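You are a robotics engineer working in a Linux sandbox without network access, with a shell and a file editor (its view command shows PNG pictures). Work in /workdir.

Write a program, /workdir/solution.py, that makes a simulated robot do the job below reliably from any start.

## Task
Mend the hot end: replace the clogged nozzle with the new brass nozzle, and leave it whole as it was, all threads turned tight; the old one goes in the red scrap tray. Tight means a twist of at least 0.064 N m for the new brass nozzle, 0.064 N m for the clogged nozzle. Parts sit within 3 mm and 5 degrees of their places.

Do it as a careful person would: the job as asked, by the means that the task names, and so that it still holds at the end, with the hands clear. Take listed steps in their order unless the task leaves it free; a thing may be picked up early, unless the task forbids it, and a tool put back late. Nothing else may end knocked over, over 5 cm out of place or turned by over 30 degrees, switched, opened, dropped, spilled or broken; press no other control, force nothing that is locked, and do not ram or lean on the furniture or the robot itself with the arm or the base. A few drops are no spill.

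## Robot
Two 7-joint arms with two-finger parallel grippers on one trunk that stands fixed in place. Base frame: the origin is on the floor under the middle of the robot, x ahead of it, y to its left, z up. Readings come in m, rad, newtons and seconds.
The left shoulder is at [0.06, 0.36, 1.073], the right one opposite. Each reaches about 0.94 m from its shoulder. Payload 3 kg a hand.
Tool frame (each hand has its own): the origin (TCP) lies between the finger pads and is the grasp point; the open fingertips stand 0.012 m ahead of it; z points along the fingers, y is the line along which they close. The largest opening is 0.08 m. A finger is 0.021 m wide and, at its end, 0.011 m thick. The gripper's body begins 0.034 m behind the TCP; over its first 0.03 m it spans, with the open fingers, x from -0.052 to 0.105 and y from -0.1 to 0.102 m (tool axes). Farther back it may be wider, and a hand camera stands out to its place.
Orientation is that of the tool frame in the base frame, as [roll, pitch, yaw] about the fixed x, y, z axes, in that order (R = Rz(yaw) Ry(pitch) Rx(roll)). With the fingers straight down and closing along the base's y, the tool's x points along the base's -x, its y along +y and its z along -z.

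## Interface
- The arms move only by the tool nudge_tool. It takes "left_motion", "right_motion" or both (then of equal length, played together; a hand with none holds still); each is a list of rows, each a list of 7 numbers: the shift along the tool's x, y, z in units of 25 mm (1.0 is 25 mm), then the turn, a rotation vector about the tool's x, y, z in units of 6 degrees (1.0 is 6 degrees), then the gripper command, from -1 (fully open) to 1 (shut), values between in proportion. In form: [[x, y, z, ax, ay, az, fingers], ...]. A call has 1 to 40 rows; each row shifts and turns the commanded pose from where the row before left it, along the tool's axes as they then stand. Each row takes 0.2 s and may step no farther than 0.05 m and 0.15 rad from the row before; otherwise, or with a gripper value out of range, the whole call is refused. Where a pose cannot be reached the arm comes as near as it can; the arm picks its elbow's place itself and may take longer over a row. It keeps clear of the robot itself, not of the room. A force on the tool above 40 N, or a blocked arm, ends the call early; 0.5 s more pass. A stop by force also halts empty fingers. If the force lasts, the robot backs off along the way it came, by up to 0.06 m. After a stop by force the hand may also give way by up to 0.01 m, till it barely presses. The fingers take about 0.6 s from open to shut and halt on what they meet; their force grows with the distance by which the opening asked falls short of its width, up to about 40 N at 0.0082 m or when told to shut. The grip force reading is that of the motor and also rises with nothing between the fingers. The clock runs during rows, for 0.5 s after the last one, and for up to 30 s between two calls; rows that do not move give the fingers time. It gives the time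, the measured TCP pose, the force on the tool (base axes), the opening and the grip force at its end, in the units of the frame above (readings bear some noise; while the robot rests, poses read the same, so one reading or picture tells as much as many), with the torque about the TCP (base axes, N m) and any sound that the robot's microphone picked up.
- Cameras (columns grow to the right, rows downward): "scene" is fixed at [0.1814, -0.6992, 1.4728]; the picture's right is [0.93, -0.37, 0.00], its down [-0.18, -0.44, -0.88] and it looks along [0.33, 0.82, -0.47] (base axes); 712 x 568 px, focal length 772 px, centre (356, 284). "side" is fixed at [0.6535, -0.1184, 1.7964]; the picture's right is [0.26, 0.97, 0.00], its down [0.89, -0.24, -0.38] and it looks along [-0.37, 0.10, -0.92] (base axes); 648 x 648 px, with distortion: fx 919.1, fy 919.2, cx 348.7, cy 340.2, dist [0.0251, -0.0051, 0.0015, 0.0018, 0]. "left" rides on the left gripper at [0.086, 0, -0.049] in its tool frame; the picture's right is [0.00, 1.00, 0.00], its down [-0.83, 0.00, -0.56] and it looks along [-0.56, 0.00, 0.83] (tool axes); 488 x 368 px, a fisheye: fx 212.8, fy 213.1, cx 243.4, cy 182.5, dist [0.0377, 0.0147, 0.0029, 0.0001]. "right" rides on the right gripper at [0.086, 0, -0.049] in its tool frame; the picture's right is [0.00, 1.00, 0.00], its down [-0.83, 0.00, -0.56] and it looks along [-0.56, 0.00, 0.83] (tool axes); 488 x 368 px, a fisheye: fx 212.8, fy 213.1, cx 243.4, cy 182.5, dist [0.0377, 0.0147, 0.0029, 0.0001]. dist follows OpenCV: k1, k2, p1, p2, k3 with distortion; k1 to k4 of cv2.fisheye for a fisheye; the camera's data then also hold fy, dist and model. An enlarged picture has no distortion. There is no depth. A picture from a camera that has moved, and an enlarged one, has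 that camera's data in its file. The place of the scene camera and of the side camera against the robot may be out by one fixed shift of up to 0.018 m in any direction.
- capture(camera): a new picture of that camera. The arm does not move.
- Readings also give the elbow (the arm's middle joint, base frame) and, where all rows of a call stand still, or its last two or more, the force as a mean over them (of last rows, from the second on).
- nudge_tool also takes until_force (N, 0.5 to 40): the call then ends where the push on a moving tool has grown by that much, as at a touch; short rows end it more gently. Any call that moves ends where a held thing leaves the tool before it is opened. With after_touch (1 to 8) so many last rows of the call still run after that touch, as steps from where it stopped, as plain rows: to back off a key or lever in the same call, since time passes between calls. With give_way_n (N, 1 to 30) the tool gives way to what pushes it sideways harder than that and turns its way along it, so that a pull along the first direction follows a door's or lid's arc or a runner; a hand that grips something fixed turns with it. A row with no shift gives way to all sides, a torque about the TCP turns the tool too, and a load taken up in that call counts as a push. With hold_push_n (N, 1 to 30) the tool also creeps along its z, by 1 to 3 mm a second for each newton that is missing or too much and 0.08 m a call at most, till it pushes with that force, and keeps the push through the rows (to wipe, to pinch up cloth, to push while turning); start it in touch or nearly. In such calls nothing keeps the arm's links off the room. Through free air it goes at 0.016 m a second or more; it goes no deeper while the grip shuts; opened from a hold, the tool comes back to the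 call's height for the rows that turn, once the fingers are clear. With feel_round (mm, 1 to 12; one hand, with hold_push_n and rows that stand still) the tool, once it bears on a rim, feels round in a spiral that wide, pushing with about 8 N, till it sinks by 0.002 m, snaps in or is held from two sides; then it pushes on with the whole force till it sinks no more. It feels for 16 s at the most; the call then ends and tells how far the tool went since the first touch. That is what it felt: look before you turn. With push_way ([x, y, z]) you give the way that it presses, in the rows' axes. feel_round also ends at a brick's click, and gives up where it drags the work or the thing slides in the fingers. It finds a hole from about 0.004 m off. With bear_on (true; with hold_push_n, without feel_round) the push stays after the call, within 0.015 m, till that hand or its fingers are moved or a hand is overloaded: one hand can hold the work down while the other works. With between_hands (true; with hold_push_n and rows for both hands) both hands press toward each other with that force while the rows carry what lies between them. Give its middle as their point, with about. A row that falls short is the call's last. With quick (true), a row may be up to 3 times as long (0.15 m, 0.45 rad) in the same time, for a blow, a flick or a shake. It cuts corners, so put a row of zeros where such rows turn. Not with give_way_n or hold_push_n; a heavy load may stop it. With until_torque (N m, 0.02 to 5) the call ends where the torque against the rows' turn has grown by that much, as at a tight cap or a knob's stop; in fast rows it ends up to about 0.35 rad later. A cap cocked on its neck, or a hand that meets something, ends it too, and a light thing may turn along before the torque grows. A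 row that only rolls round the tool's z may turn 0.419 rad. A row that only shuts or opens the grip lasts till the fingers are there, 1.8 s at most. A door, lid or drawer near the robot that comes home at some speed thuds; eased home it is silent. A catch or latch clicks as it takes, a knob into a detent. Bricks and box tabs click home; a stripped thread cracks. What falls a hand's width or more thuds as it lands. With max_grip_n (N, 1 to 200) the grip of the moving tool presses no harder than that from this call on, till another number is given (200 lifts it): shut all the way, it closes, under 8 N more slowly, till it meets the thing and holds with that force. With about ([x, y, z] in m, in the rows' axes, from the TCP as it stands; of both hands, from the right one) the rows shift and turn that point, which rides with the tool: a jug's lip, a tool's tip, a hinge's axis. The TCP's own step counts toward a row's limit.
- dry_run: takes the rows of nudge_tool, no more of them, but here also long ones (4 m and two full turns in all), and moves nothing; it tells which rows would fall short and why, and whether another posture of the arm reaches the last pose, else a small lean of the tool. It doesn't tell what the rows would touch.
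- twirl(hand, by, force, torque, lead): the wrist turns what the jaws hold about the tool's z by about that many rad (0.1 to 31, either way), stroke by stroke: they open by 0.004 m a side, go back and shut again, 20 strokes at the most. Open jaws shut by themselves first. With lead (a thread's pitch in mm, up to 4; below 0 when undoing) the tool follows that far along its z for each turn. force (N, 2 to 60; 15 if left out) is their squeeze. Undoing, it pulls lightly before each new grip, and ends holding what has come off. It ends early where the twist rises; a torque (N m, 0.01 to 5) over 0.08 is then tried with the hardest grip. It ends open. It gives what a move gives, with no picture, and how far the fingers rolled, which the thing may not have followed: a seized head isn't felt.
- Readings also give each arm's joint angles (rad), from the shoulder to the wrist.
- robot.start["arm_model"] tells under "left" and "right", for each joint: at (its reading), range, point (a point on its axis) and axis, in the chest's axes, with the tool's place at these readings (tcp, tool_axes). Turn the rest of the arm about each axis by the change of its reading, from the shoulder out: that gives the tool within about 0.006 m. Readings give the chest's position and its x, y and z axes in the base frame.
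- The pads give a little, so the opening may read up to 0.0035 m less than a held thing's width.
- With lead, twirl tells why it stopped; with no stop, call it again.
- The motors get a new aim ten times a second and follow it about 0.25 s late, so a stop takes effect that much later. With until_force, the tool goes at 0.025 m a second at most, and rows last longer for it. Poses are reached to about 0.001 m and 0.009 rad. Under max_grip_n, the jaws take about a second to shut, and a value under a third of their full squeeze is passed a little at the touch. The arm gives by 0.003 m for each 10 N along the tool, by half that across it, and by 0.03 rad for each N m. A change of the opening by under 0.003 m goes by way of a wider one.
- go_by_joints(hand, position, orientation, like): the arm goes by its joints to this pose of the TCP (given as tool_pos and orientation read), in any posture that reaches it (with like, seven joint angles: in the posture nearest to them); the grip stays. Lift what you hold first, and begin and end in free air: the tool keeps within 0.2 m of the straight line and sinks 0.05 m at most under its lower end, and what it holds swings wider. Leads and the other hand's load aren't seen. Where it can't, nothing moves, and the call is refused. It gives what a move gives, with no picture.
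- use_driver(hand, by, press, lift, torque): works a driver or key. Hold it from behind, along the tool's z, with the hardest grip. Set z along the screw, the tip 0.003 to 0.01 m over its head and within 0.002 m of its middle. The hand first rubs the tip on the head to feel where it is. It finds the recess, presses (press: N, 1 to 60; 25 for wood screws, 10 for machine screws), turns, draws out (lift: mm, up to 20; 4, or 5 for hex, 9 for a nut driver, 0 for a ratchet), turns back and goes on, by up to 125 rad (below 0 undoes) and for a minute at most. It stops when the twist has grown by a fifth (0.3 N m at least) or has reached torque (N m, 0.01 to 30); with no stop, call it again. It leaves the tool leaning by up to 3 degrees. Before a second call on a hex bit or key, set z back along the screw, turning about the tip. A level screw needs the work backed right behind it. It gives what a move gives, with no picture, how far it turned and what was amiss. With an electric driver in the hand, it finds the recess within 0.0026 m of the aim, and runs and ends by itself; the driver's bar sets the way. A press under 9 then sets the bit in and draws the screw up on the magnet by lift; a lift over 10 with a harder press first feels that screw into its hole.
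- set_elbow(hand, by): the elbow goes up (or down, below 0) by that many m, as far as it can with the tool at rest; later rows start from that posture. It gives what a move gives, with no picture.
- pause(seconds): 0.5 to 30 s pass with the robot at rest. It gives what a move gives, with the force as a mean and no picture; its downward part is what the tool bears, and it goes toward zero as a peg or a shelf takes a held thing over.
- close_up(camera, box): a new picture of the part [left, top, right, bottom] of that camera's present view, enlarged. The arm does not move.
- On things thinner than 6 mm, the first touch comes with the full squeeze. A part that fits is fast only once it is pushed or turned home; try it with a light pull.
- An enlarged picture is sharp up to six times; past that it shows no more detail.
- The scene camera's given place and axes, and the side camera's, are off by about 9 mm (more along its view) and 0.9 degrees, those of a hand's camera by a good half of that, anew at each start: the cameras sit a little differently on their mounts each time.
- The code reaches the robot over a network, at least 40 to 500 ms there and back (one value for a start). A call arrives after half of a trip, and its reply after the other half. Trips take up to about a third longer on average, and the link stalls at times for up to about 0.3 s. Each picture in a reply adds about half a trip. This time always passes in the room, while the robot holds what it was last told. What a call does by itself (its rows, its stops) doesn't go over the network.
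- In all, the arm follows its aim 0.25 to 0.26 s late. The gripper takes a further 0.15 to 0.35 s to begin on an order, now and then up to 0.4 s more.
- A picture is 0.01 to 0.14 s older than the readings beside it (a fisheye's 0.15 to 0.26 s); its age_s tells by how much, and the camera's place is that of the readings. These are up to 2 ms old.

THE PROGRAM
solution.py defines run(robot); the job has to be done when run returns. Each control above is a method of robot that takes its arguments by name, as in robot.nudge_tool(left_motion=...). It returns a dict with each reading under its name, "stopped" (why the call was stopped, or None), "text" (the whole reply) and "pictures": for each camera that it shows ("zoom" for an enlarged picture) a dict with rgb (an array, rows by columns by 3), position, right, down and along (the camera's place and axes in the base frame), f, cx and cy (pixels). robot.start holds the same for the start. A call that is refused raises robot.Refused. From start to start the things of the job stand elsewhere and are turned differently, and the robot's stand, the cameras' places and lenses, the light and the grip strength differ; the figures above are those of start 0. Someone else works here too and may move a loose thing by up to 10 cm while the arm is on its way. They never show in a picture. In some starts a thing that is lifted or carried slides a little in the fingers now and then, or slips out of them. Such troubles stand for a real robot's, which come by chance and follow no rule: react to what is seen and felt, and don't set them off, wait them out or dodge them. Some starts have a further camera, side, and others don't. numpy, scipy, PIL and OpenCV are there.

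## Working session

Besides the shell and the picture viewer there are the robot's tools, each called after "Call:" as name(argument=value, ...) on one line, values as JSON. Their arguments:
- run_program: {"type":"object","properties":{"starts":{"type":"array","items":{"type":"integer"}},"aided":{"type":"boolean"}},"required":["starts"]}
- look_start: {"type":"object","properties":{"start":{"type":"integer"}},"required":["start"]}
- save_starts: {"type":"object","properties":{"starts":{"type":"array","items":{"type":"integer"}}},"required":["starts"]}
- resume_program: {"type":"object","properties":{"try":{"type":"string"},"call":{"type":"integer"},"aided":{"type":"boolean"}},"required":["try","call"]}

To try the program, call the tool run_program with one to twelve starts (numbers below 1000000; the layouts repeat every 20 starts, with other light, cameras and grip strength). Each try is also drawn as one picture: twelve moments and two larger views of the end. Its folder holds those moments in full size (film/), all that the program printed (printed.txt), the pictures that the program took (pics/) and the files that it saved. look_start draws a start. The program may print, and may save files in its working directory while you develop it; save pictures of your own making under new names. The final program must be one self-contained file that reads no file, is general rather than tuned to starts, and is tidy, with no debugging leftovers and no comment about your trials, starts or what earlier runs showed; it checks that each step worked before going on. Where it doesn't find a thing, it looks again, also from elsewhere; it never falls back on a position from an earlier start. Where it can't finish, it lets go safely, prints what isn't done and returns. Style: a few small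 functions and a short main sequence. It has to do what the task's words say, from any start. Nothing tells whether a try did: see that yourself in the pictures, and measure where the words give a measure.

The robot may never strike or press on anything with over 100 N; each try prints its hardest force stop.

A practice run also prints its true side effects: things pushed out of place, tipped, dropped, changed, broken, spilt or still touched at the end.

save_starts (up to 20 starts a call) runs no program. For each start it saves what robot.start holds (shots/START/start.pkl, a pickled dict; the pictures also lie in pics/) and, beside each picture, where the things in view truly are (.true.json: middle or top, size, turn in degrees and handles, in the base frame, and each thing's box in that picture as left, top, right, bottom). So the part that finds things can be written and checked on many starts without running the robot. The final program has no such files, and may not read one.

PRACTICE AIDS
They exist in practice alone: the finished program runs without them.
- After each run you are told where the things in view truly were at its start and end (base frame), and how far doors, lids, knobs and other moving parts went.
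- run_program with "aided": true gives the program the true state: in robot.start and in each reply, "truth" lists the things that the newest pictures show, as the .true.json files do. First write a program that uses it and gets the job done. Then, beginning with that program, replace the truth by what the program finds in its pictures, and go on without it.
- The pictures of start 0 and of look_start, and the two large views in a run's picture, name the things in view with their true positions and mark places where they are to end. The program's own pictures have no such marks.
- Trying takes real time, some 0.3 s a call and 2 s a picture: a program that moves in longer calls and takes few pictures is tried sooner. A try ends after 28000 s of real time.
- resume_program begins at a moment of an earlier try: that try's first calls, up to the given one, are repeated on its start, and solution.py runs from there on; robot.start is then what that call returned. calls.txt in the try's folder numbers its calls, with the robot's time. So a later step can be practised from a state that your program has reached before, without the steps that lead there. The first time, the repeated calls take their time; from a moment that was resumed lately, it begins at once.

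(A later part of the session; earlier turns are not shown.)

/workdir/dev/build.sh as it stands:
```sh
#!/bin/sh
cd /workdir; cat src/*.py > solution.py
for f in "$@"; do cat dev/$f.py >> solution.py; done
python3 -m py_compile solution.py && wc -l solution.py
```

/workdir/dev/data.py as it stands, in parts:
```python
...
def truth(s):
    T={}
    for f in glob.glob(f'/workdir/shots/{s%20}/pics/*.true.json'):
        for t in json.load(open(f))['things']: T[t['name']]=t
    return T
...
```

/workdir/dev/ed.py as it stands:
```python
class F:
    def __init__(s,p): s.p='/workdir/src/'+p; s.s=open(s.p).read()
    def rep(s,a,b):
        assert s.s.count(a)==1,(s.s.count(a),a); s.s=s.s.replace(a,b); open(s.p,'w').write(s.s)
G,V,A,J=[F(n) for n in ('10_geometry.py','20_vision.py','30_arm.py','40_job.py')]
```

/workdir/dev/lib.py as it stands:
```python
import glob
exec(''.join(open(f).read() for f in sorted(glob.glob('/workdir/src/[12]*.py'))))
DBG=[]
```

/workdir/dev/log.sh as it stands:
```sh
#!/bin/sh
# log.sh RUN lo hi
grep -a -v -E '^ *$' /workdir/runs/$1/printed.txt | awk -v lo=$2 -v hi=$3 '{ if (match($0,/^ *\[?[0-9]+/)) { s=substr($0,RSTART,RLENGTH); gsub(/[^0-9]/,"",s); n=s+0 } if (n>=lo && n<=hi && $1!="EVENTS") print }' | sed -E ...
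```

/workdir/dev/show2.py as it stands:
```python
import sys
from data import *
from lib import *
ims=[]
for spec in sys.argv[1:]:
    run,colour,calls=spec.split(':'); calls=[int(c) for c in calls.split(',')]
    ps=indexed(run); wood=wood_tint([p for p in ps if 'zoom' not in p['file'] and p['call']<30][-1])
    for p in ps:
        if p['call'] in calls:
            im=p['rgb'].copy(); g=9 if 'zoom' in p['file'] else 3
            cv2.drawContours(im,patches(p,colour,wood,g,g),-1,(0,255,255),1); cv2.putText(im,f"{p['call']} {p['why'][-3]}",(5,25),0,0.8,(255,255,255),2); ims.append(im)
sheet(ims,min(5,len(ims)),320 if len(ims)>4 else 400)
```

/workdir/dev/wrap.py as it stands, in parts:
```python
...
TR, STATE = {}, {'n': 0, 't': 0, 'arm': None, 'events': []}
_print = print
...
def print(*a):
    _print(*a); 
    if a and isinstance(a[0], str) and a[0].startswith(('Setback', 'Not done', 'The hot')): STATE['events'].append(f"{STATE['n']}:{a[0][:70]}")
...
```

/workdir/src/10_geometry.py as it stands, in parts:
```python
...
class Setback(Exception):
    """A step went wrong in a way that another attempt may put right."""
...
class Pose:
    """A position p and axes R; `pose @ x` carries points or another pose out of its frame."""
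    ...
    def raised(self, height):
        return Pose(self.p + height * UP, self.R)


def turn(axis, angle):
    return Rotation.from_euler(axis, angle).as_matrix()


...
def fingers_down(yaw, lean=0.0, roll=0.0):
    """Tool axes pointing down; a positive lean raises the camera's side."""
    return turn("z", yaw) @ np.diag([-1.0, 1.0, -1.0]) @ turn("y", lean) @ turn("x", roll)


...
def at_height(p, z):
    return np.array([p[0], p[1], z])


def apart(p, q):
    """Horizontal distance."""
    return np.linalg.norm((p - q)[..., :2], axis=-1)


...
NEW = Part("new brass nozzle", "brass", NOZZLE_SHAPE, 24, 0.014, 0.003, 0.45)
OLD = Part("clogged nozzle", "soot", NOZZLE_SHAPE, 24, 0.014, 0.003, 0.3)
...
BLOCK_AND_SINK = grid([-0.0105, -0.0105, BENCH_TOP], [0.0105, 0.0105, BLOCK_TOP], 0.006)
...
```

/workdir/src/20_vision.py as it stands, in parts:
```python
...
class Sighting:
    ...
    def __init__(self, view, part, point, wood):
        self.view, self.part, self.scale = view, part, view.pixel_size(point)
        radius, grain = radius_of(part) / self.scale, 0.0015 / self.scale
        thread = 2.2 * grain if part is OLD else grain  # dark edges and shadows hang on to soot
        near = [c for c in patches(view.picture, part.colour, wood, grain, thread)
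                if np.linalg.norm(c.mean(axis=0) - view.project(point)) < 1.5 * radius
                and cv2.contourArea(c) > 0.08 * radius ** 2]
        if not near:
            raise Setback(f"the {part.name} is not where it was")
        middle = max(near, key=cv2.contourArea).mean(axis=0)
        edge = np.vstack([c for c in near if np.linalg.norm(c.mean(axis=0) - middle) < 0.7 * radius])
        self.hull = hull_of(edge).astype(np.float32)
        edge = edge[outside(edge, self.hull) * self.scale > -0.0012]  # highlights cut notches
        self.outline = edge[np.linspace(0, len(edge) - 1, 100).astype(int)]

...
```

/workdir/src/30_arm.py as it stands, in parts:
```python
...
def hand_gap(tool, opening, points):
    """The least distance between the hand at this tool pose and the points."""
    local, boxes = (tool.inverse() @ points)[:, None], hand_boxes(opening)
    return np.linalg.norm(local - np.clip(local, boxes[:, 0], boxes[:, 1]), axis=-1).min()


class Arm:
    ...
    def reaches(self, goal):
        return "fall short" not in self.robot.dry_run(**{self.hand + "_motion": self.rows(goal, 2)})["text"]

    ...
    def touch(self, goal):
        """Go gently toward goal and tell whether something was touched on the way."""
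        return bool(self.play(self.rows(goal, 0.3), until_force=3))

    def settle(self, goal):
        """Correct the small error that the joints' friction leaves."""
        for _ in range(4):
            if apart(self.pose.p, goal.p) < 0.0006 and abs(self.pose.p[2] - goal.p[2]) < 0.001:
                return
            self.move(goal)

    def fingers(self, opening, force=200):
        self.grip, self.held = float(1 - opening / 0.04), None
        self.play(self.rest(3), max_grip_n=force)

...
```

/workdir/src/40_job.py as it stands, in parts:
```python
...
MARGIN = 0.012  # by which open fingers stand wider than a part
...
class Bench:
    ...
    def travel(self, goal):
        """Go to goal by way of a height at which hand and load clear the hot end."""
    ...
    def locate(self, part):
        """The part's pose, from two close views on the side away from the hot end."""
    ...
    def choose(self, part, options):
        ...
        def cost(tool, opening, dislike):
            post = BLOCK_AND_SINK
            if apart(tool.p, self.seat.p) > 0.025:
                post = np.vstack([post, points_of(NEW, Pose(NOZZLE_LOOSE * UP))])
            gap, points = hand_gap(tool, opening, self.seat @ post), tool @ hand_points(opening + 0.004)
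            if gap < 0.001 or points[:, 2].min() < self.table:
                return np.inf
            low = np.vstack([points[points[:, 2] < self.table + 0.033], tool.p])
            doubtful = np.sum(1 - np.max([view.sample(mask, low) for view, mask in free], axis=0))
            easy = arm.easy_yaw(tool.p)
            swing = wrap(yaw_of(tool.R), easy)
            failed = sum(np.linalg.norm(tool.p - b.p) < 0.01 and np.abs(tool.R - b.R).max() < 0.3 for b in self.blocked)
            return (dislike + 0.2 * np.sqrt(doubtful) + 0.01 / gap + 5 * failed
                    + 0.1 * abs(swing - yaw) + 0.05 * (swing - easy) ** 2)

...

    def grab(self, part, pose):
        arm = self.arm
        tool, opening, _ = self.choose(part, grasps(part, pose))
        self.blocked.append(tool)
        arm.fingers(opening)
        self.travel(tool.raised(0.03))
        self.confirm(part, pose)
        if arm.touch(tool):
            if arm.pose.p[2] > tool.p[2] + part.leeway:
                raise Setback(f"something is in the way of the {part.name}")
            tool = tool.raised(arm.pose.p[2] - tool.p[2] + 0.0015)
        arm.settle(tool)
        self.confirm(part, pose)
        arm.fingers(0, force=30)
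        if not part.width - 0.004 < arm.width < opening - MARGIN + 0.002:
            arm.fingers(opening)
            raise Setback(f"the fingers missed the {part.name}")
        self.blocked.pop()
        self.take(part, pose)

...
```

```bash
cd /workdir/dev; sed -i 's/thread = 2.2 \* grain/thread = 3 * grain/' ../src/20_vision.py; ./log.sh 024_start18 86 125 150; for c in 138 154 170 186 202 218 234; do ./log.sh 024_start18 $c $c 100 | head -1; done; echo; ./log.sh 024_start17 110 160 190; echo; ./log.sh 024_start24 145 168 230; python3 show2.py 024_start18:brass:93,97,100,105,121
```

```text
 87 260.0 [0.4592 0.1258 1.0129] yaw -178 lean 0 w 0.0268 g200 
 88 262.3 [0.4601 0.1288 1.0122] yaw -135 lean -0 w 0.0268 
 89 263.9 [0.4578 0.1284 0.9484] yaw -135 lean -0 w 0.0268 
Setback: the new brass nozzle has moved
 91 266.2 [0.4594 0.1273 1.0132] yaw -135 lean -0 w 0.0268 
 92 271.2 [0.4592 0.1274 1.1497] yaw 0 lean 0 w 0.0268 
 [94] rest1 new brass nozzle q 0.87 [0.5264 0.0697 0.9077] tilt 37 head -56 yaw -52.7 err [-1.6 -0.3 0.7] (true tilt 90 yaw 51.0)
 95 276.8 [0.528 0.0703 1.0137] yaw -84 lean 0 w 0.0268 
 98 280.8 [0.526 0.0693 1.0129] yaw -164 lean 0 w 0.0268 
 [100] rest2 new brass nozzle q 0.82 [0.528 0.0697 0.9069] tilt 90 head -39 yaw -39.1 err [-0. -0.3 -0.1] (true tilt 90 yaw 51.0)
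102 285.4 [0.526 0.0693 1.013 ] yaw -164 lean 0 w 0.0268 g200 
103 288.3 [0.5333 0.0654 1.0135] yaw 141 lean -10 w 0.0268 
104 289.8 [0.5345 0.0654 0.9457] yaw 141 lean -10 w 0.0268 
 [105] fit new brass nozzle q 0.44 [0.5278 0.0698 0.9072] tilt 90 head -39 yaw -38.6 err [-0.2 -0.2 0.2] (true tilt 90 yaw 51.0)
106 292.4 [0.5333 0.0653 0.9201] yaw 141 lean -10 w 0.0263 {'until_force': 3} stopped in row 3 (left hand): the force on the tool changed by as much a
Setback: something is in the way of the new brass nozzle
107 294.7 [0.5326 0.064 1.0145] yaw 141 lean -10 w 0.0266 
108 302.1 [0.5292 0.0703 1.1494] yaw -0 lean -0 w 0.0266 
 [110] rest1 new brass nozzle q 0.89 [0.5272 0.0694 0.907 ] tilt 65 head -45 yaw -47.1 err [-0.8 -0.6 -0. ] (true tilt 90 yaw 51.0)
111 308.8 [0.5258 0.069 1.0127] yaw -138 lean -0 w 0.0266 
114 312.7 [0.5269 0.0707 1.0136] yaw 142 lean 0 w 0.0266 
 [116] rest2 new brass nozzle q 0.87 [0.5282 0.0696 0.9072] tilt 89 head -39 yaw -39.2 err [ 0.2 -0.4 0.2] (true tilt 90 yaw 51.0)
118 317.2 [0.5269 0.0707 1.0135] yaw 142 lean 0 w 0.0266 g200 
119 318.7 [0.5336 0.0647 1.0147] yaw 141 lean -10 w 0.0266 
120 320.3 [0.5336 0.0649 0.9447] yaw 141 lean -10 w 0.0266 
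 [121] fit new brass nozzle q 0.44 [0.528 0.0697 0.9075] tilt 89 head -39 yaw -38.7 err [-0. -0.3 0.5] (true tilt 90 yaw 51.0)
122 322.8 [0.5331 0.0665 0.92 ] yaw 141 lean -10 w 0.0266 {'until_force': 3} stopped in row 3 (left hand): the force on the tool changed by as much as
Setback: something is in the way of the new brass nozzle
123 325.1 [0.5335 0.0655 1.0152] yaw 140 lean -10 w 0.0266 
124 332.5 [0.5278 0.07 1.1499] yaw 0 lean -0 w 0.0266 
138 353.5 [0.5279 0.0673 0.9198] yaw 141 lean 10 w 0.0266 {'until_force': 3} stopped in row 3 (left 
154 387.1 [0.5286 0.0691 0.922 ] yaw -39 lean 20 w 0.0266 {'until_force': 3} stopped in row 3 (left 
170 414.0 [0.5337 0.0653 0.9199] yaw 141 lean -10 w 0.0267 {'until_force': 3} stopped in row 3 (left
186 450.5 [0.5284 0.0692 0.9264] yaw -39 lean 40 w 0.0262 {'until_force': 3} stopped in row 3 (left 
202 477.9 [0.5284 0.0693 0.9241] yaw 141 lean 30 w 0.0266 {'until_force': 3} stopped in row 3 (left 
218 511.1 [0.5285 0.0686 0.9178] yaw 171 lean -0 w 0.0306 {'until_force': 3} stopped in row 3 (left 
234 546.1 [0.527 0.0692 0.9178] yaw -69 lean -0 w 0.0301 {'until_force': 3} stopped in row 3 (left h

110 314.4 [0.2677 0.1117 0.9139] yaw -92 lean -10 w 0.0264 {'until_force': 3} 
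111 315.8 [0.2686 0.1118 0.9139] yaw -92 lean -10 w 0.0264 
 [112] fit new brass nozzle q 0.51 [0.2681 0.1044 0.9063] tilt 89 head 87 yaw -88.4 err [ 0.1 -1.6 -0.7] (true tilt 90 yaw -4.0)
113 319.1 [0.2685 0.1118 0.9143] yaw -93 lean -10 w 0.013 g30 
115 322.5 [0.269 0.1123 1.045 ] yaw -93 lean -10 w 0.013 hold [-5.1 -0. 9.7] true [-5. 0.3 8. ] tilt 90 
116 328.5 [0.3282 0.009 1.043 ] yaw -180 lean 79 w 0.013 hold [-5.1 -0. 9.7] true [-4.4 0. 8.8] tilt 1 
117 330.0 [0.3262 0.0101 1.0221] yaw 180 lean 79 w 0.013 hold [-5.1 -0. 9.7] true [-4.5 0.1 8.8] tilt 1 
 [118] fit new brass nozzle q 0.44 [0.3345 0.0101 1.0152] tilt 0 head -13 yaw -105.2 err [ 0.5 0.1 -0.8] (true tilt 1 yaw -9.0)
119 332.5 [0.327 0.0081 0.9937] yaw 180 lean 79 w 0.013 {'until_force': 3} hold [-5.2 0. 9.5] true [-4.2 0.1 8. ] tilt 1 
120 333.9 [0.3265 0.0091 0.9939] yaw 180 lean 79 w 0.013 hold [-5.2 0. 9.5] true [-4.3 0.1 8.5] tilt 1 
121 340.0 [0.3276 0.0101 0.9862] yaw 180 lean 79 w 0.013 {'hold_push_n': 5, 'feel_round': 3} hold [-5.2 0. 9.5] true [-4.7 0.1 8.4] tilt 0 the right tool went since the first touch: [0.0005,
122 341.8 [0.3276 0.0101 0.9862] yaw 180 lean 79 w 0.0245 g200 
123 343.4 [0.3276 0.0101 0.9862] yaw 180 lean 79 w 0.03 g200 
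124 345.5 [0.3269 0.0103 1.0438] yaw 180 lean 79 w 0.03 
125 351.3 [0.3352 0.0086 1.0442] yaw 91 lean -0 w 0.03 
126 352.8 [0.3353 0.0099 1.0105] yaw 91 lean -0 w 0.03 
 [127] fit new brass nozzle q 0.65 [0.3355 0.0097 0.9786] tilt 0 head 0 yaw -0.1 err [ 0.5 -0.3 -1.4] (true tilt 0 yaw -10.0)
128 354.8 [0.3346 0.0087 0.9904] yaw 91 lean -0 w 0.03 
129 356.2 [0.3356 0.01 0.9887] yaw 91 lean -0 w 0.03 
130 420.6 twirl [0.3352 0.0099 0.9863] yaw -90 lean -0 w 0.0216 {'by': 31, 'force': 25, 'lead': 1.0, 'torque': 0.13} fingers rolled: 18.85 | strokes: 7
131 422.3 [0.3352 0.0098 0.9863] yaw -90 lean -0 w 0.0298 g200 
 [132] fit new brass nozzle q 0.63 [0.3352 0.0094 0.9755] tilt 0 head 0 yaw -0.1 err [ 0.2 -0.6 -1.5] (true tilt 0 yaw -9.0)
133 471.6 twirl [0.3356 0.0102 0.9854] yaw 20 lean 1 w 0.0216 {'by': 31, 'force': 25, 'lead': 1.0, 'torque': 0.13} fingers rolled: 7.453 | strokes: 5 | stopped: the twist at the wrist rose t
134 473.4 [0.3356 0.0102 0.9854] yaw 20 lean 1 w 0.0302 g200 
 [135] fit new brass nozzle q 0.03 [0.3352 0.0094 0.984 ] tilt 0 head 0 yaw -0.1 err [ 0.2 -0.6 8. ] (true tilt 0 yaw -9.0)
Setback: the new nozzle is not in the block
136 475.7 [0.3353 0.0106 1.0118] yaw 20 lean 1 w 0.0302 
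137 477.7 [0.336 0.0103 1.1486] yaw -0 lean 0 w 0.0302 
 [139] rest1 new brass nozzle q 0.85 [0.3395 0.0098 0.9686] tilt 156 head 2 yaw -0.6 err [ 4.5 -0.2 -7.4] (true tilt 0 yaw -9.0)
140 484.5 [0.339 0.0094 1.014 ] yaw 100 lean 0 w 0.0302 
143 488.9 [0.34 0.0104 1.0121] yaw -180 lean 0 w 0.0302 
 [145] rest2 new brass nozzle q 0.48 [0.3353 0.01 0.9745] tilt 0 head 0 yaw -0.0 err [ 0.3 -0. -1.5] (true tilt 0 yaw -9.0)
146 493.6 [0.3401 0.0104 1.0122] yaw -180 lean 0 w 0.0302 g200 
147 497.4 [0.3346 0.0092 1.0123] yaw 91 lean -0 w 0.0302 
148 498.9 [0.3354 0.0098 1.0104] yaw 91 lean 0 w 0.0302 
 [149] fit new brass nozzle q 0.63 [0.3352 0.0097 0.9744] tilt 0 head 0 yaw -0.1 err [ 0.2 -0.3 -1.6] (true tilt 0 yaw -9.0)
150 500.9 [0.3359 0.0099 0.9853] yaw 91 lean 0 w 0.0302 
151 502.3 [0.3348 0.0095 0.9854] yaw 91 lean 0 w 0.0302 
152 518.0 twirl [0.3338 0.0089 0.9854] yaw 42 lean 0 w 0.022 {'by': 31, 'force': 25, 'lead': 1.0, 'torque': 0.13} fingers rolled: 0.628 | strokes: 2 | stopped: the twist at the wrist rose to
153 519.6 [0.3338 0.0089 0.9854] yaw 42 lean 0 w 0.0296 g200 
 [154] fit new brass nozzle q 0.56 [0.3353 0.0096 0.9745] tilt 0 head 0 yaw -0.1 err [ 0.3 -0.4 -1.5] (true tilt 0 yaw -9.0)
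155 521.8 [0.3337 0.0088 1.0112] yaw 42 lean 0 w 0.0296 
156 524.2 [0.4506 0.0083 1.1503] yaw 0 lean -0 w 0.0296 
 [158] rest1 silicone sock q 0.91 [0.4506 0.0084 0.9092] tilt 1 head -82 yaw -14.5 err [-0.4 -0.6 -2.8] (true tilt 0 yaw 75.0)
159 530.3 [0.4502 0.0084 1.011 ] yaw 139 lean -0 w 0.0296 

145 486.6 [ 0.4865 -0.0396 1.0195] yaw -0 lean 1 w 0.0254 hold [0.2 0. 6.6] true [ 0.4 -0.4 6.5] tilt 0 
146 487.8 [ 0.4842 -0.0394 1.0152] yaw -0 lean 0 w 0.0254 hold [0.2 0. 6.6] true [1.2 0.4 6.2] tilt 0 
 [147] fit silicone sock q 0.77 [ 0.4839 -0.0394 1.0082] tilt 0 head -172 yaw -0.3 err [ 0.9 -0.4 -0.8] (true tilt 0 yaw -90.0)
148 489.6 [ 0.4841 -0.0405 0.9927] yaw -0 lean 0 w 0.0254 {'until_force': 3} hold [ 0.2 -0. 7. ] true [ 1.1 -0.5 6.7] tilt 0 
149 490.8 [ 0.4852 -0.0396 0.9924] yaw -0 lean 1 w 0.0254 hold [ 0.2 -0. 7. ] true [ 1.1 -0.4 6.4] tilt 0 
150 492.0 [ 0.485 -0.0413 0.9934] yaw -0 lean 1 w 0.0254 hold [ 0.2 -0. 7. ] true [0.9 0.3 6.4] tilt 0 
151 493.2 [ 0.4849 -0.04 0.9922] yaw -0 lean 0 w 0.0254 hold [ 0.2 -0. 7. ] true [ 0.9 -0. 6.2] tilt 0 
152 498.9 [ 0.4822 -0.0405 0.9893] yaw -1 lean -1 w 0.0254 {'hold_push_n': 8, 'feel_round': 2} hold [ 0.2 -0. 7. ] true [0.3 0.5 6.3] tilt 1 the right tool went since the first touch: [-0.0025, -0.0005, 0.0] | stopped in row 5 (ri
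Setback: the silicone sock does not go into its place
154 500.5 [ 0.4817 -0.0406 1.0189] yaw -1 lean -0 w 0.0254 hold [ 0.2 -0. 7. ] true [ 0.7 -0.4 5.9] tilt 1 
155 501.7 [ 0.4855 -0.0403 1.0192] yaw -0 lean 1 w 0.0254 hold [ 0.2 -0. 7. ] true [1.4 0.3 6.2] tilt 0 
156 502.9 [ 0.4845 -0.0394 1.0162] yaw -0 lean 1 w 0.0254 hold [ 0.2 -0. 7. ] true [1.4 0.4 6.2] tilt 0 
 [157] fit silicone sock q 0.72 [ 0.4842 -0.0394 1.0089] tilt 0 head -11 yaw -0.3 err [ 1.2 -0.4 -1.1] (true tilt 0 yaw -90.0)
158 504.6 [ 0.4855 -0.0409 0.9924] yaw -0 lean -0 w 0.0254 {'until_force': 3} hold [ 0.2 -0. 7.3] true [ 0.5 -0.1 6.4] tilt 0 
159 505.8 [ 0.4855 -0.0394 0.9935] yaw -0 lean 1 w 0.0254 hold [ 0.2 -0. 7.3] true [0.4 0.4 6.5] tilt 0 
160 507.0 [ 0.4866 -0.0404 0.9926] yaw -0 lean 1 w 0.0254 hold [ 0.2 -0. 7.3] true [0.5 0.4 6.6] tilt 0 
161 508.2 [ 0.4858 -0.0404 0.9927] yaw -0 lean 1 w 0.0254 hold [ 0.2 -0. 7.3] true [0.7 0.4 6.7] tilt 0 
162 512.4 [ 0.4859 -0.0401 0.9786] yaw -0 lean 0 w 0.0254 {'hold_push_n': 8, 'feel_round': 3} hold [ 0.2 -0. 7.3] true [0.9 0.1 6.6] tilt 0 the right tool went since the first touch: [0.0001, -0.0008, -0.0108] | heard: snap | stop
163 513.8 [ 0.4859 -0.0401 0.9786] yaw -0 lean 0 w 0.0376 g200 
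164 515.2 [ 0.4849 -0.041 1.0113] yaw -0 lean 0 w 0.0376 
165 518.4 [ 0.4855 -0.0385 1.0178] yaw 74 lean 0 w 0.0376 
 [166] fit silicone sock q 0.95 [ 0.4844 -0.04 0.9718] tilt 0 head 0 yaw -0.7 err [-0.6 0. -0.2] (true tilt 0 yaw -90.0)
167 521.4 [ 0.4873 -0.0398 1.3042] yaw 74 lean 0 w 0.0376 
168 525.0 [ 0.4184 -0.4603 1.3007] yaw 0 lean 0 w 0.0376 
The hot end is mended.
```

View /workdir/m.png

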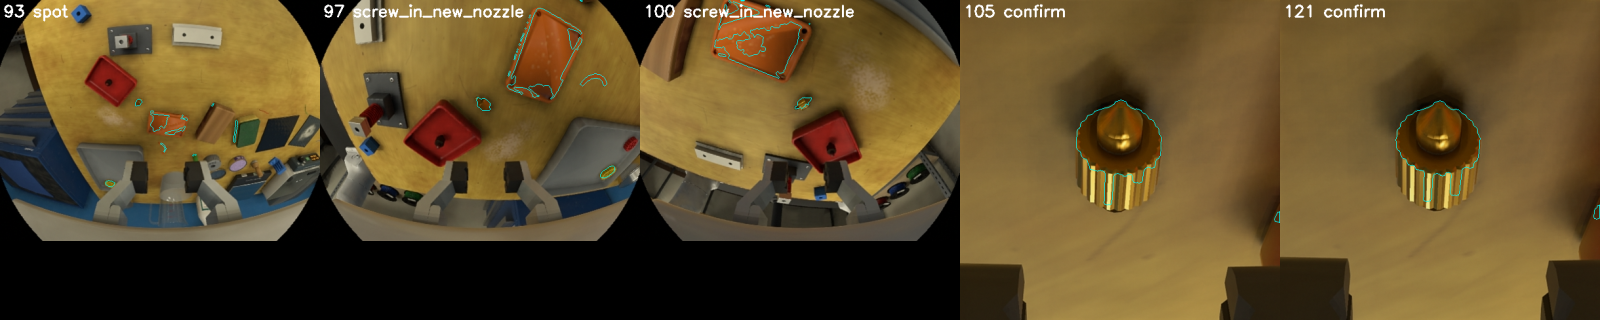

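```bash
cd /workdir/dev; grep -a "^152" ../runs/024_start24/printed.txt | cut -c150-; python3 show2.py 024_start17:brass:118,127,132,135,154; grep -a -h "feel_round': [0-9]" ../runs/02[0-4]*/printed.txt | grep -a "'hold_push_n': 8" | sed -E 's/.*hold \[([^]]*)\] true \[([^]]*)\].*touch: (\[[^]]*\]).*hand\): (.*)/\1 | \2 | \3 \4/' | cut -c1-110
```

```text
1 the right tool went since the first touch: [-0.0025, -0.0005, 0.0] | stopped in row 5 (right hand): it sank and bears again, or is held from two sides
-0.6  0.   6.2 | 0.2 0.1 8.4 | [0.0002, 0.0003, -0.0006] it sank and bears again, or is held from two sides
155  460.6 nudge [0.3348 0.0598 0.9802] yaw -0 lean 0 w 0.0252 {'hold_push_n': 8, 'feel_round': 2} hold [-0.6 
0.8 0.  6.5 | 1.1 0.1 5.9 | [0.0002, 0.0001, -0.0007] it sank and bears again, or is held from two sides
-0.2 -0.   5.7 | 0.3 0.2 6.2 | [0.0002, -0.0002, -0.0007] it sank and bears again, or is held from two sides
-0.  -0.   5.4 | -0.3  0.   5.8 | [-0.0009, -0.0013, -0.0109] it sank and bears again, or is held from two sid
-0.5 -0.   8.2 | -0.9  0.   7.9 | [-0.0001, 0.0001, -0.0007] it sank and bears again, or is held from two side
 0.1 -0.   6.7 |  0.3 -0.1  5.8 | [0.0011, 0.0005, -0.0108] it sank and bears again, or is held from two sides
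-0.  -0.   5.7 |  0.4 -0.   6.3 | [-0.0009, -0.0002, -0.0109] it sank and bears again, or is held from two sid
-0.2 -0.   5.2 | -0.3  0.3  4.8 | [0.0001, -0.0012, -0.0109] it sank and bears again, or is held from two side
 0.2 -0.   4.3 | -0.1  0.1  4.7 | [-0.0019, 0.001, -0.0109] it sank and bears again, or is held from two sides
-0.2 -0.   5.9 | -0.6  0.   6.4 | [-0.0006, 0.0009, -0.0108] it sank and bears again, or is held from two side
 0.2 -0.   8.1 | -1.   0.2  8.6 | [0.0015, 0.0013, 0.0] it sank and bears again, or is held from two sides
0.2 0.  8.4 | -0.7  0.1  8.7 | [-0.0022, 0.0004, -0.0108] it sank and bears again, or is held from two sides
0.3 0.  6.8 | -0.8  0.1  6.4 | [-0.0011, 0.0005, -0.0108] it sank and bears again, or is held from two sides
 0.  -0.   5.4 | -0.5  0.1  6.6 | [-0.0011, 0.0009, -0.0109] it sank and bears again, or is held from two side
-0.5 -0.   7.6 | -0.2 -0.   7.1 | [-0.0006, 0.0001, -0.0089] it sank and bears again, or is held from two side
-0.4 -0.   5.8 | 0.3 0.  5.4 | [0.0001, -0.0002, -0.0007] it sank and bears again, or is held from two sides
0.2 0.  6.8 | 0.2 0.1 6.3 | [-0.0002, -0.0002, -0.0006] it sank and bears again, or is held from two sides
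 2.5 -0.   7.7 | 2.8 0.3 7.7 | [-0.0043, 0.0037, 0.0002] it sank and bears again, or is held from two sides
 2.5 -0.   7.6 |  2.4 -0.3  7.8 | [0.0002, 0.0003, -0.0007] it sank and bears again, or is held from two sides
 0.5 -0.   6.  | -0.1  0.1  5.8 | [-0.0003, 0.0, -0.0007] it sank and bears again, or is held from two sides
-0.1 -0.   5.6 | -0.4 -0.   4.9 | [-0.0001, 0.0009, -0.0109] it sank and bears again, or is held from two side
-0.1  0.   6.4 |  0.9 -0.   5.4 | [0.001, -0.0014, -0.0109] it sank and bears again, or is held from two sides
-0.2  0.   5.9 | -0.5  0.3  6.1 | [-0.0007, 0.0002, -0.0087] it sank and bears again, or is held from two side
-0.7  0.   6.2 | -0.8 -0.1  6.5 | [0.0, 0.0003, -0.0007] it sank and bears again, or is held from two sides
 0.2 -0.   6.9 | 0.4 0.1 5.7 | [0.0008, -0.0004, -0.0109] it sank and bears again, or is held from two sides
 0.2 -0.   7.  | 0.3 0.5 6.3 | [-0.0025, -0.0005, 0.0] it sank and bears again, or is held from two sides
 0.2 -0.   7.3 | 0.9 0.1 6.6 | [0.0001, -0.0008, -0.0108] it sank and bears again, or is held from two sides
-0.3  0.   5.9 | -0.1  0.   5.7 | [0.0, -0.0003, -0.0007] it sank and bears again, or is held from two sides
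-0.4 -0.   6.1 | -0.1  0.2  5.  | [0.0002, 0.0002, -0.0007] it sank and bears again, or is held from two sides
-0.1 -0.   6.5 | -0.2 -0.2  6.2 | [-0.0005, 0.0005, -0.0089] it sank and bears again, or is held from two side
-0.1 -0.   5.3 | -0.5  0.1  5.1 | [-0.0011, -0.0002, -0.0108] it sank and bears again, or is held from two sid
```

View /workdir/m.png

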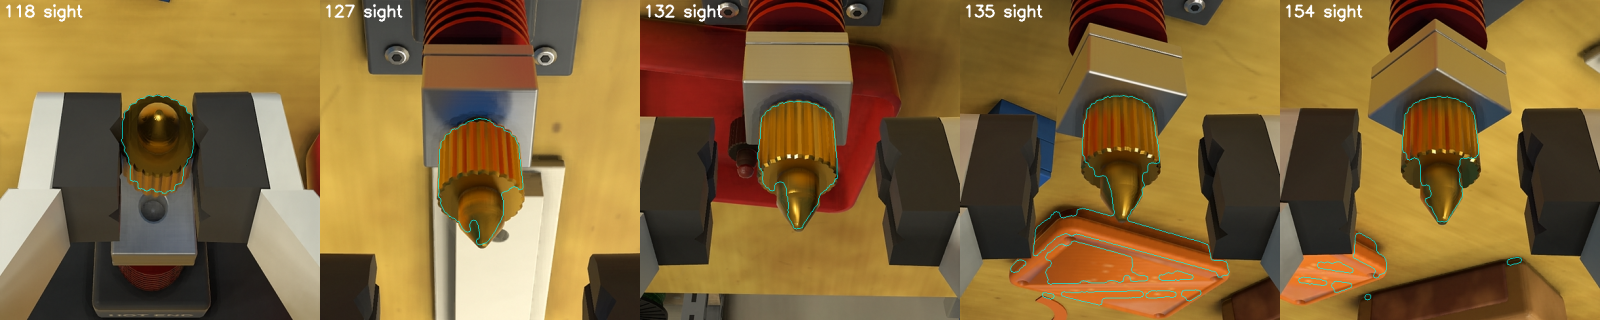

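```bash
cd /workdir/dev; python3 - <<'E'
from ed import *
J.rep('''        if arm.touch(tool):
            if arm.pose.p[2] > tool.p[2] + part.leeway:
                raise Setback(f"something is in the way of the {part.name}")
            tool = tool.raised(arm.pose.p[2] - tool.p[2] + 0.0015)
        arm.settle(tool)
''','''        arm.settle(self.descend(part, tool, opening))
''')
J.rep('''    def grab(self, part, pose):''','''    def descend(self, part, tool, opening):
        """Bring the fingers down round the part, narrower if they meet something; return where they can stay."""
        arm = self.arm
        for leeway in (0.002, part.leeway):
            if not arm.touch(tool):
                return tool
            short = arm.pose.p[2] - tool.p[2]
            if short < leeway:
                return tool.raised(short + 0.0015)
            arm.settle(tool.raised(short + 0.006))
            arm.fingers(opening - 0.6 * MARGIN)
        raise Setback(f"something is in the way of the {part.name}")

    def grab(self, part, pose):''')
J.rep('''            failed = sum(np.linalg.norm(tool.p - b.p) < 0.01 and np.abs(tool.R - b.R).max() < 0.3 for b in self.blocked)
''','''            failed = sum(8 * (abs(tool.R[:, 1] @ b.R[:, 1]) > 0.85) + 4 * (np.abs(tool.R - b.R).max() < 0.3)
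                         for b in self.blocked if apart(tool.p, b.p) < 0.02)
''')
J.rep('+ 5 * failed','+ failed')
E
cat > shift.py <<'E'

# ======== development: the new nozzle is toppled at a random free spot before it is needed
def _clear(p, r):
    for t in TR.values():
        if t['name'] in (NEW.name, OLD.name, 'scrap') or 'size' not in t or 'centre' not in t: continue
        d = np.abs((p - t['centre']) @ turn('z', np.radians(t.get('yaw', 0))))[:2] - np.array(t['size'][:2]) / 2
        if np.linalg.norm(np.maximum(d, 0)) < r: return False
    return True
_screw, DONE = screw_in_new_nozzle, []
def screw_in_new_nozzle(bench):
    arm = bench.arm
    if not DONE:
        rng = np.random.default_rng(int(abs(arm.robot.start['left_tool_pos'][0] * 1e4 + arm.robot.start['right_tool_pos'][1] * 1e7)) + SALT)
        pose = bench.locate(NEW); bench.grab(NEW, pose); DONE.append(1)
        for _ in range(300):
            a = rng.uniform(0, 7); p = at_height(pose.p + rng.uniform(0.03, 0.1) * np.array([np.cos(a), np.sin(a), 0]), bench.table + 0.037)
            d = np.abs(p - bench.seat.p)
            if not _clear(p, ROOM) or (d[0] < 0.03 + ROOM and d[1] < 0.045 + ROOM) or d[0] > 0.06 and p[0] < bench.seat.p[0] and d[0] > 0.09: continue
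            tool = Pose(p, fingers_down(rng.uniform(0, 7), rng.uniform(0.4, 0.6)))
            if hand_gap(tool, 0.03, bench.seat @ BLOCK_AND_SINK) > 0.004 and arm.reaches(tool): break
        bench.travel(tool); arm.fingers(0.03); bench.last_seen[NEW.name] = pose; _print('SHIFTED to', p)
    _screw(bench)
SALT, ROOM = 0, 0.024
E
python3 -c "
from data import *
T=truth(18)
for k,t in T.items(): print(k,{a:b for a,b in t.items() if a not in('name','box')})" | cut -c1-200 | head -12; ./build.sh wrap
```

```text
new brass nozzle {'centre': [0.459, 0.128, 0.913], 'size': [0.014, 0.014, 0.027], 'yaw': 4.0, 'tilt': 0, 'foot_top_z': [0.9, 0.927]}
silicone sock {'centre': [0.385, 0.06, 0.972], 'size': [0.026, 0.026, 0.024], 'yaw': -90.0, 'tilt': 0, 'foot_top_z': [0.96, 0.984]}
clogged nozzle {'centre': [0.385, 0.06, 0.976], 'size': [0.014, 0.014, 0.027], 'yaw': -90.0, 'tilt': 0, 'foot_top_z': [0.962, 0.989]}
scrap {'top': [0.471, 0.011, 0.904], 'size': [0.094, 0.074], 'yaw': 47.0}
sanding block {'centre': [0.585, 0.265, 0.914], 'size': [0.11, 0.063, 0.029], 'yaw': -18.0, 'tilt': 0, 'foot_top_z': [0.9, 0.929]}
sponge {'centre': [0.61, 0.375, 0.916], 'corners': [[0.661, 0.357, 0.929], [0.646, 0.415, 0.903], [0.559, 0.393, 0.903], [0.574, 0.335, 0.917]], 'top_z': 0.932}
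nozzle holder {'centre': [0.375, 0.195, 0.907], 'size': [0.1, 0.044, 0.015], 'yaw': -90.0, 'tilt': 0, 'foot_top_z': [0.9, 0.915]}
filament end {'centre': [0.55, 0.435, 0.901], 'size': [0.062, 0.013, 0.002], 'yaw': -90.0, 'tilt': 0, 'foot_top_z': [0.9, 0.902]}
printed box cover {'centre': [0.59, 0.14, 0.907], 'size': [0.1, 0.07, 0.014], 'yaw': -99.0, 'tilt': 0, 'foot_top_z': [0.9, 0.914]}
sample tray {'centre': [0.81, -0.04, 0.914], 'size': [0.22, 0.28, 0.028], 'yaw': -90.0, 'tilt': 0, 'foot_top_z': [0.9, 0.928]}
red scrap tray {'centre': [0.471, 0.011, 0.911], 'size': [0.1, 0.08, 0.022], 'yaw': 47.0, 'tilt': 0, 'foot_top_z': [0.9, 0.922]}
printed test pin {'centre': [0.72, 0.235, 0.925], 'size': [0.016, 0.016, 0.05], 'yaw': -90.0, 'tilt': 0, 'foot_top_z': [0.9, 0.95]}
970 solution.py
```

Call:
run_program(starts=[18], aided=true)

```text
start 18: the program ran to its end; ended at 469 s after 155 calls; force stops 0; side effects: none; picture: runs/025_start18/film.png
truly, at the start (base frame, m): new brass nozzle middle [0.459, 0.128, 0.913], turned 4.0 degrees; silicone sock middle [0.385, 0.06, 0.972], turned -90.0 degrees; clogged nozzle middle [0.385, 0.06, 0.976], turned -90.0 degrees; scrap top [0.471, 0.011, 0.904], turned 47.0 degrees; sanding block middle [0.585, 0.265, 0.914], turned -18.0 degrees; sponge middle [0.61, 0.375, 0.916]; nozzle holder middle [0.375, 0.195, 0.907], turned -90.0 degrees; filament end middle [0.55, 0.435, 0.901], turned -90.0 degrees; printed box cover middle [0.59, 0.14, 0.907], turned -99.0 degrees; sample tray middle [0.81, -0.04, 0.914], turned -90.0 degrees; red scrap tray middle [0.471, 0.011, 0.911], turned 47.0 degrees; printed test pin middle [0.72, 0.235, 0.925], turned -90.0 degrees; printed fit gauge middle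 [0.75, 0.3, 0.914], turned -70.0 degrees; spare build plate middle [0.64, 0.54, 0.902], turned -83.0 degrees; sample gear middle [0.91, -0.09, 0.91], turned -90.0 degrees; peeled brim middle [0.685, 0.126, 0.9], turned 40.0 degrees
truly, at the end (base frame, m): new brass nozzle middle [0.385, 0.06, 0.976], turned 53.0 degrees; silicone sock middle [0.385, 0.06, 0.972], turned -90.0 degrees; clogged nozzle middle [0.472, 0.009, 0.917], turned 153.0 degrees; scrap top [0.471, 0.011, 0.904], turned 47.0 degrees; sponge middle [0.61, 0.375, 0.916]
                                                                                                                                                                                                                                                                                                                                                                                                                                                                                                                                                                                                                                                                                                                                                                                                                                                                                                                                                                                                                                                                                                                                                                                                                                                                                                                                                                                                                                                                                                                                                                                                                                                                                                                                                                                                                                                                                                                    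                                                                                                                                                                                                                                                                                                                                                                                                                                                                                                                                                                                                                                             
EVENTS 155:The hot end is mended.
```

```bash
cd /workdir/dev; ./build.sh wrap shift
```

```text
993 solution.py
```

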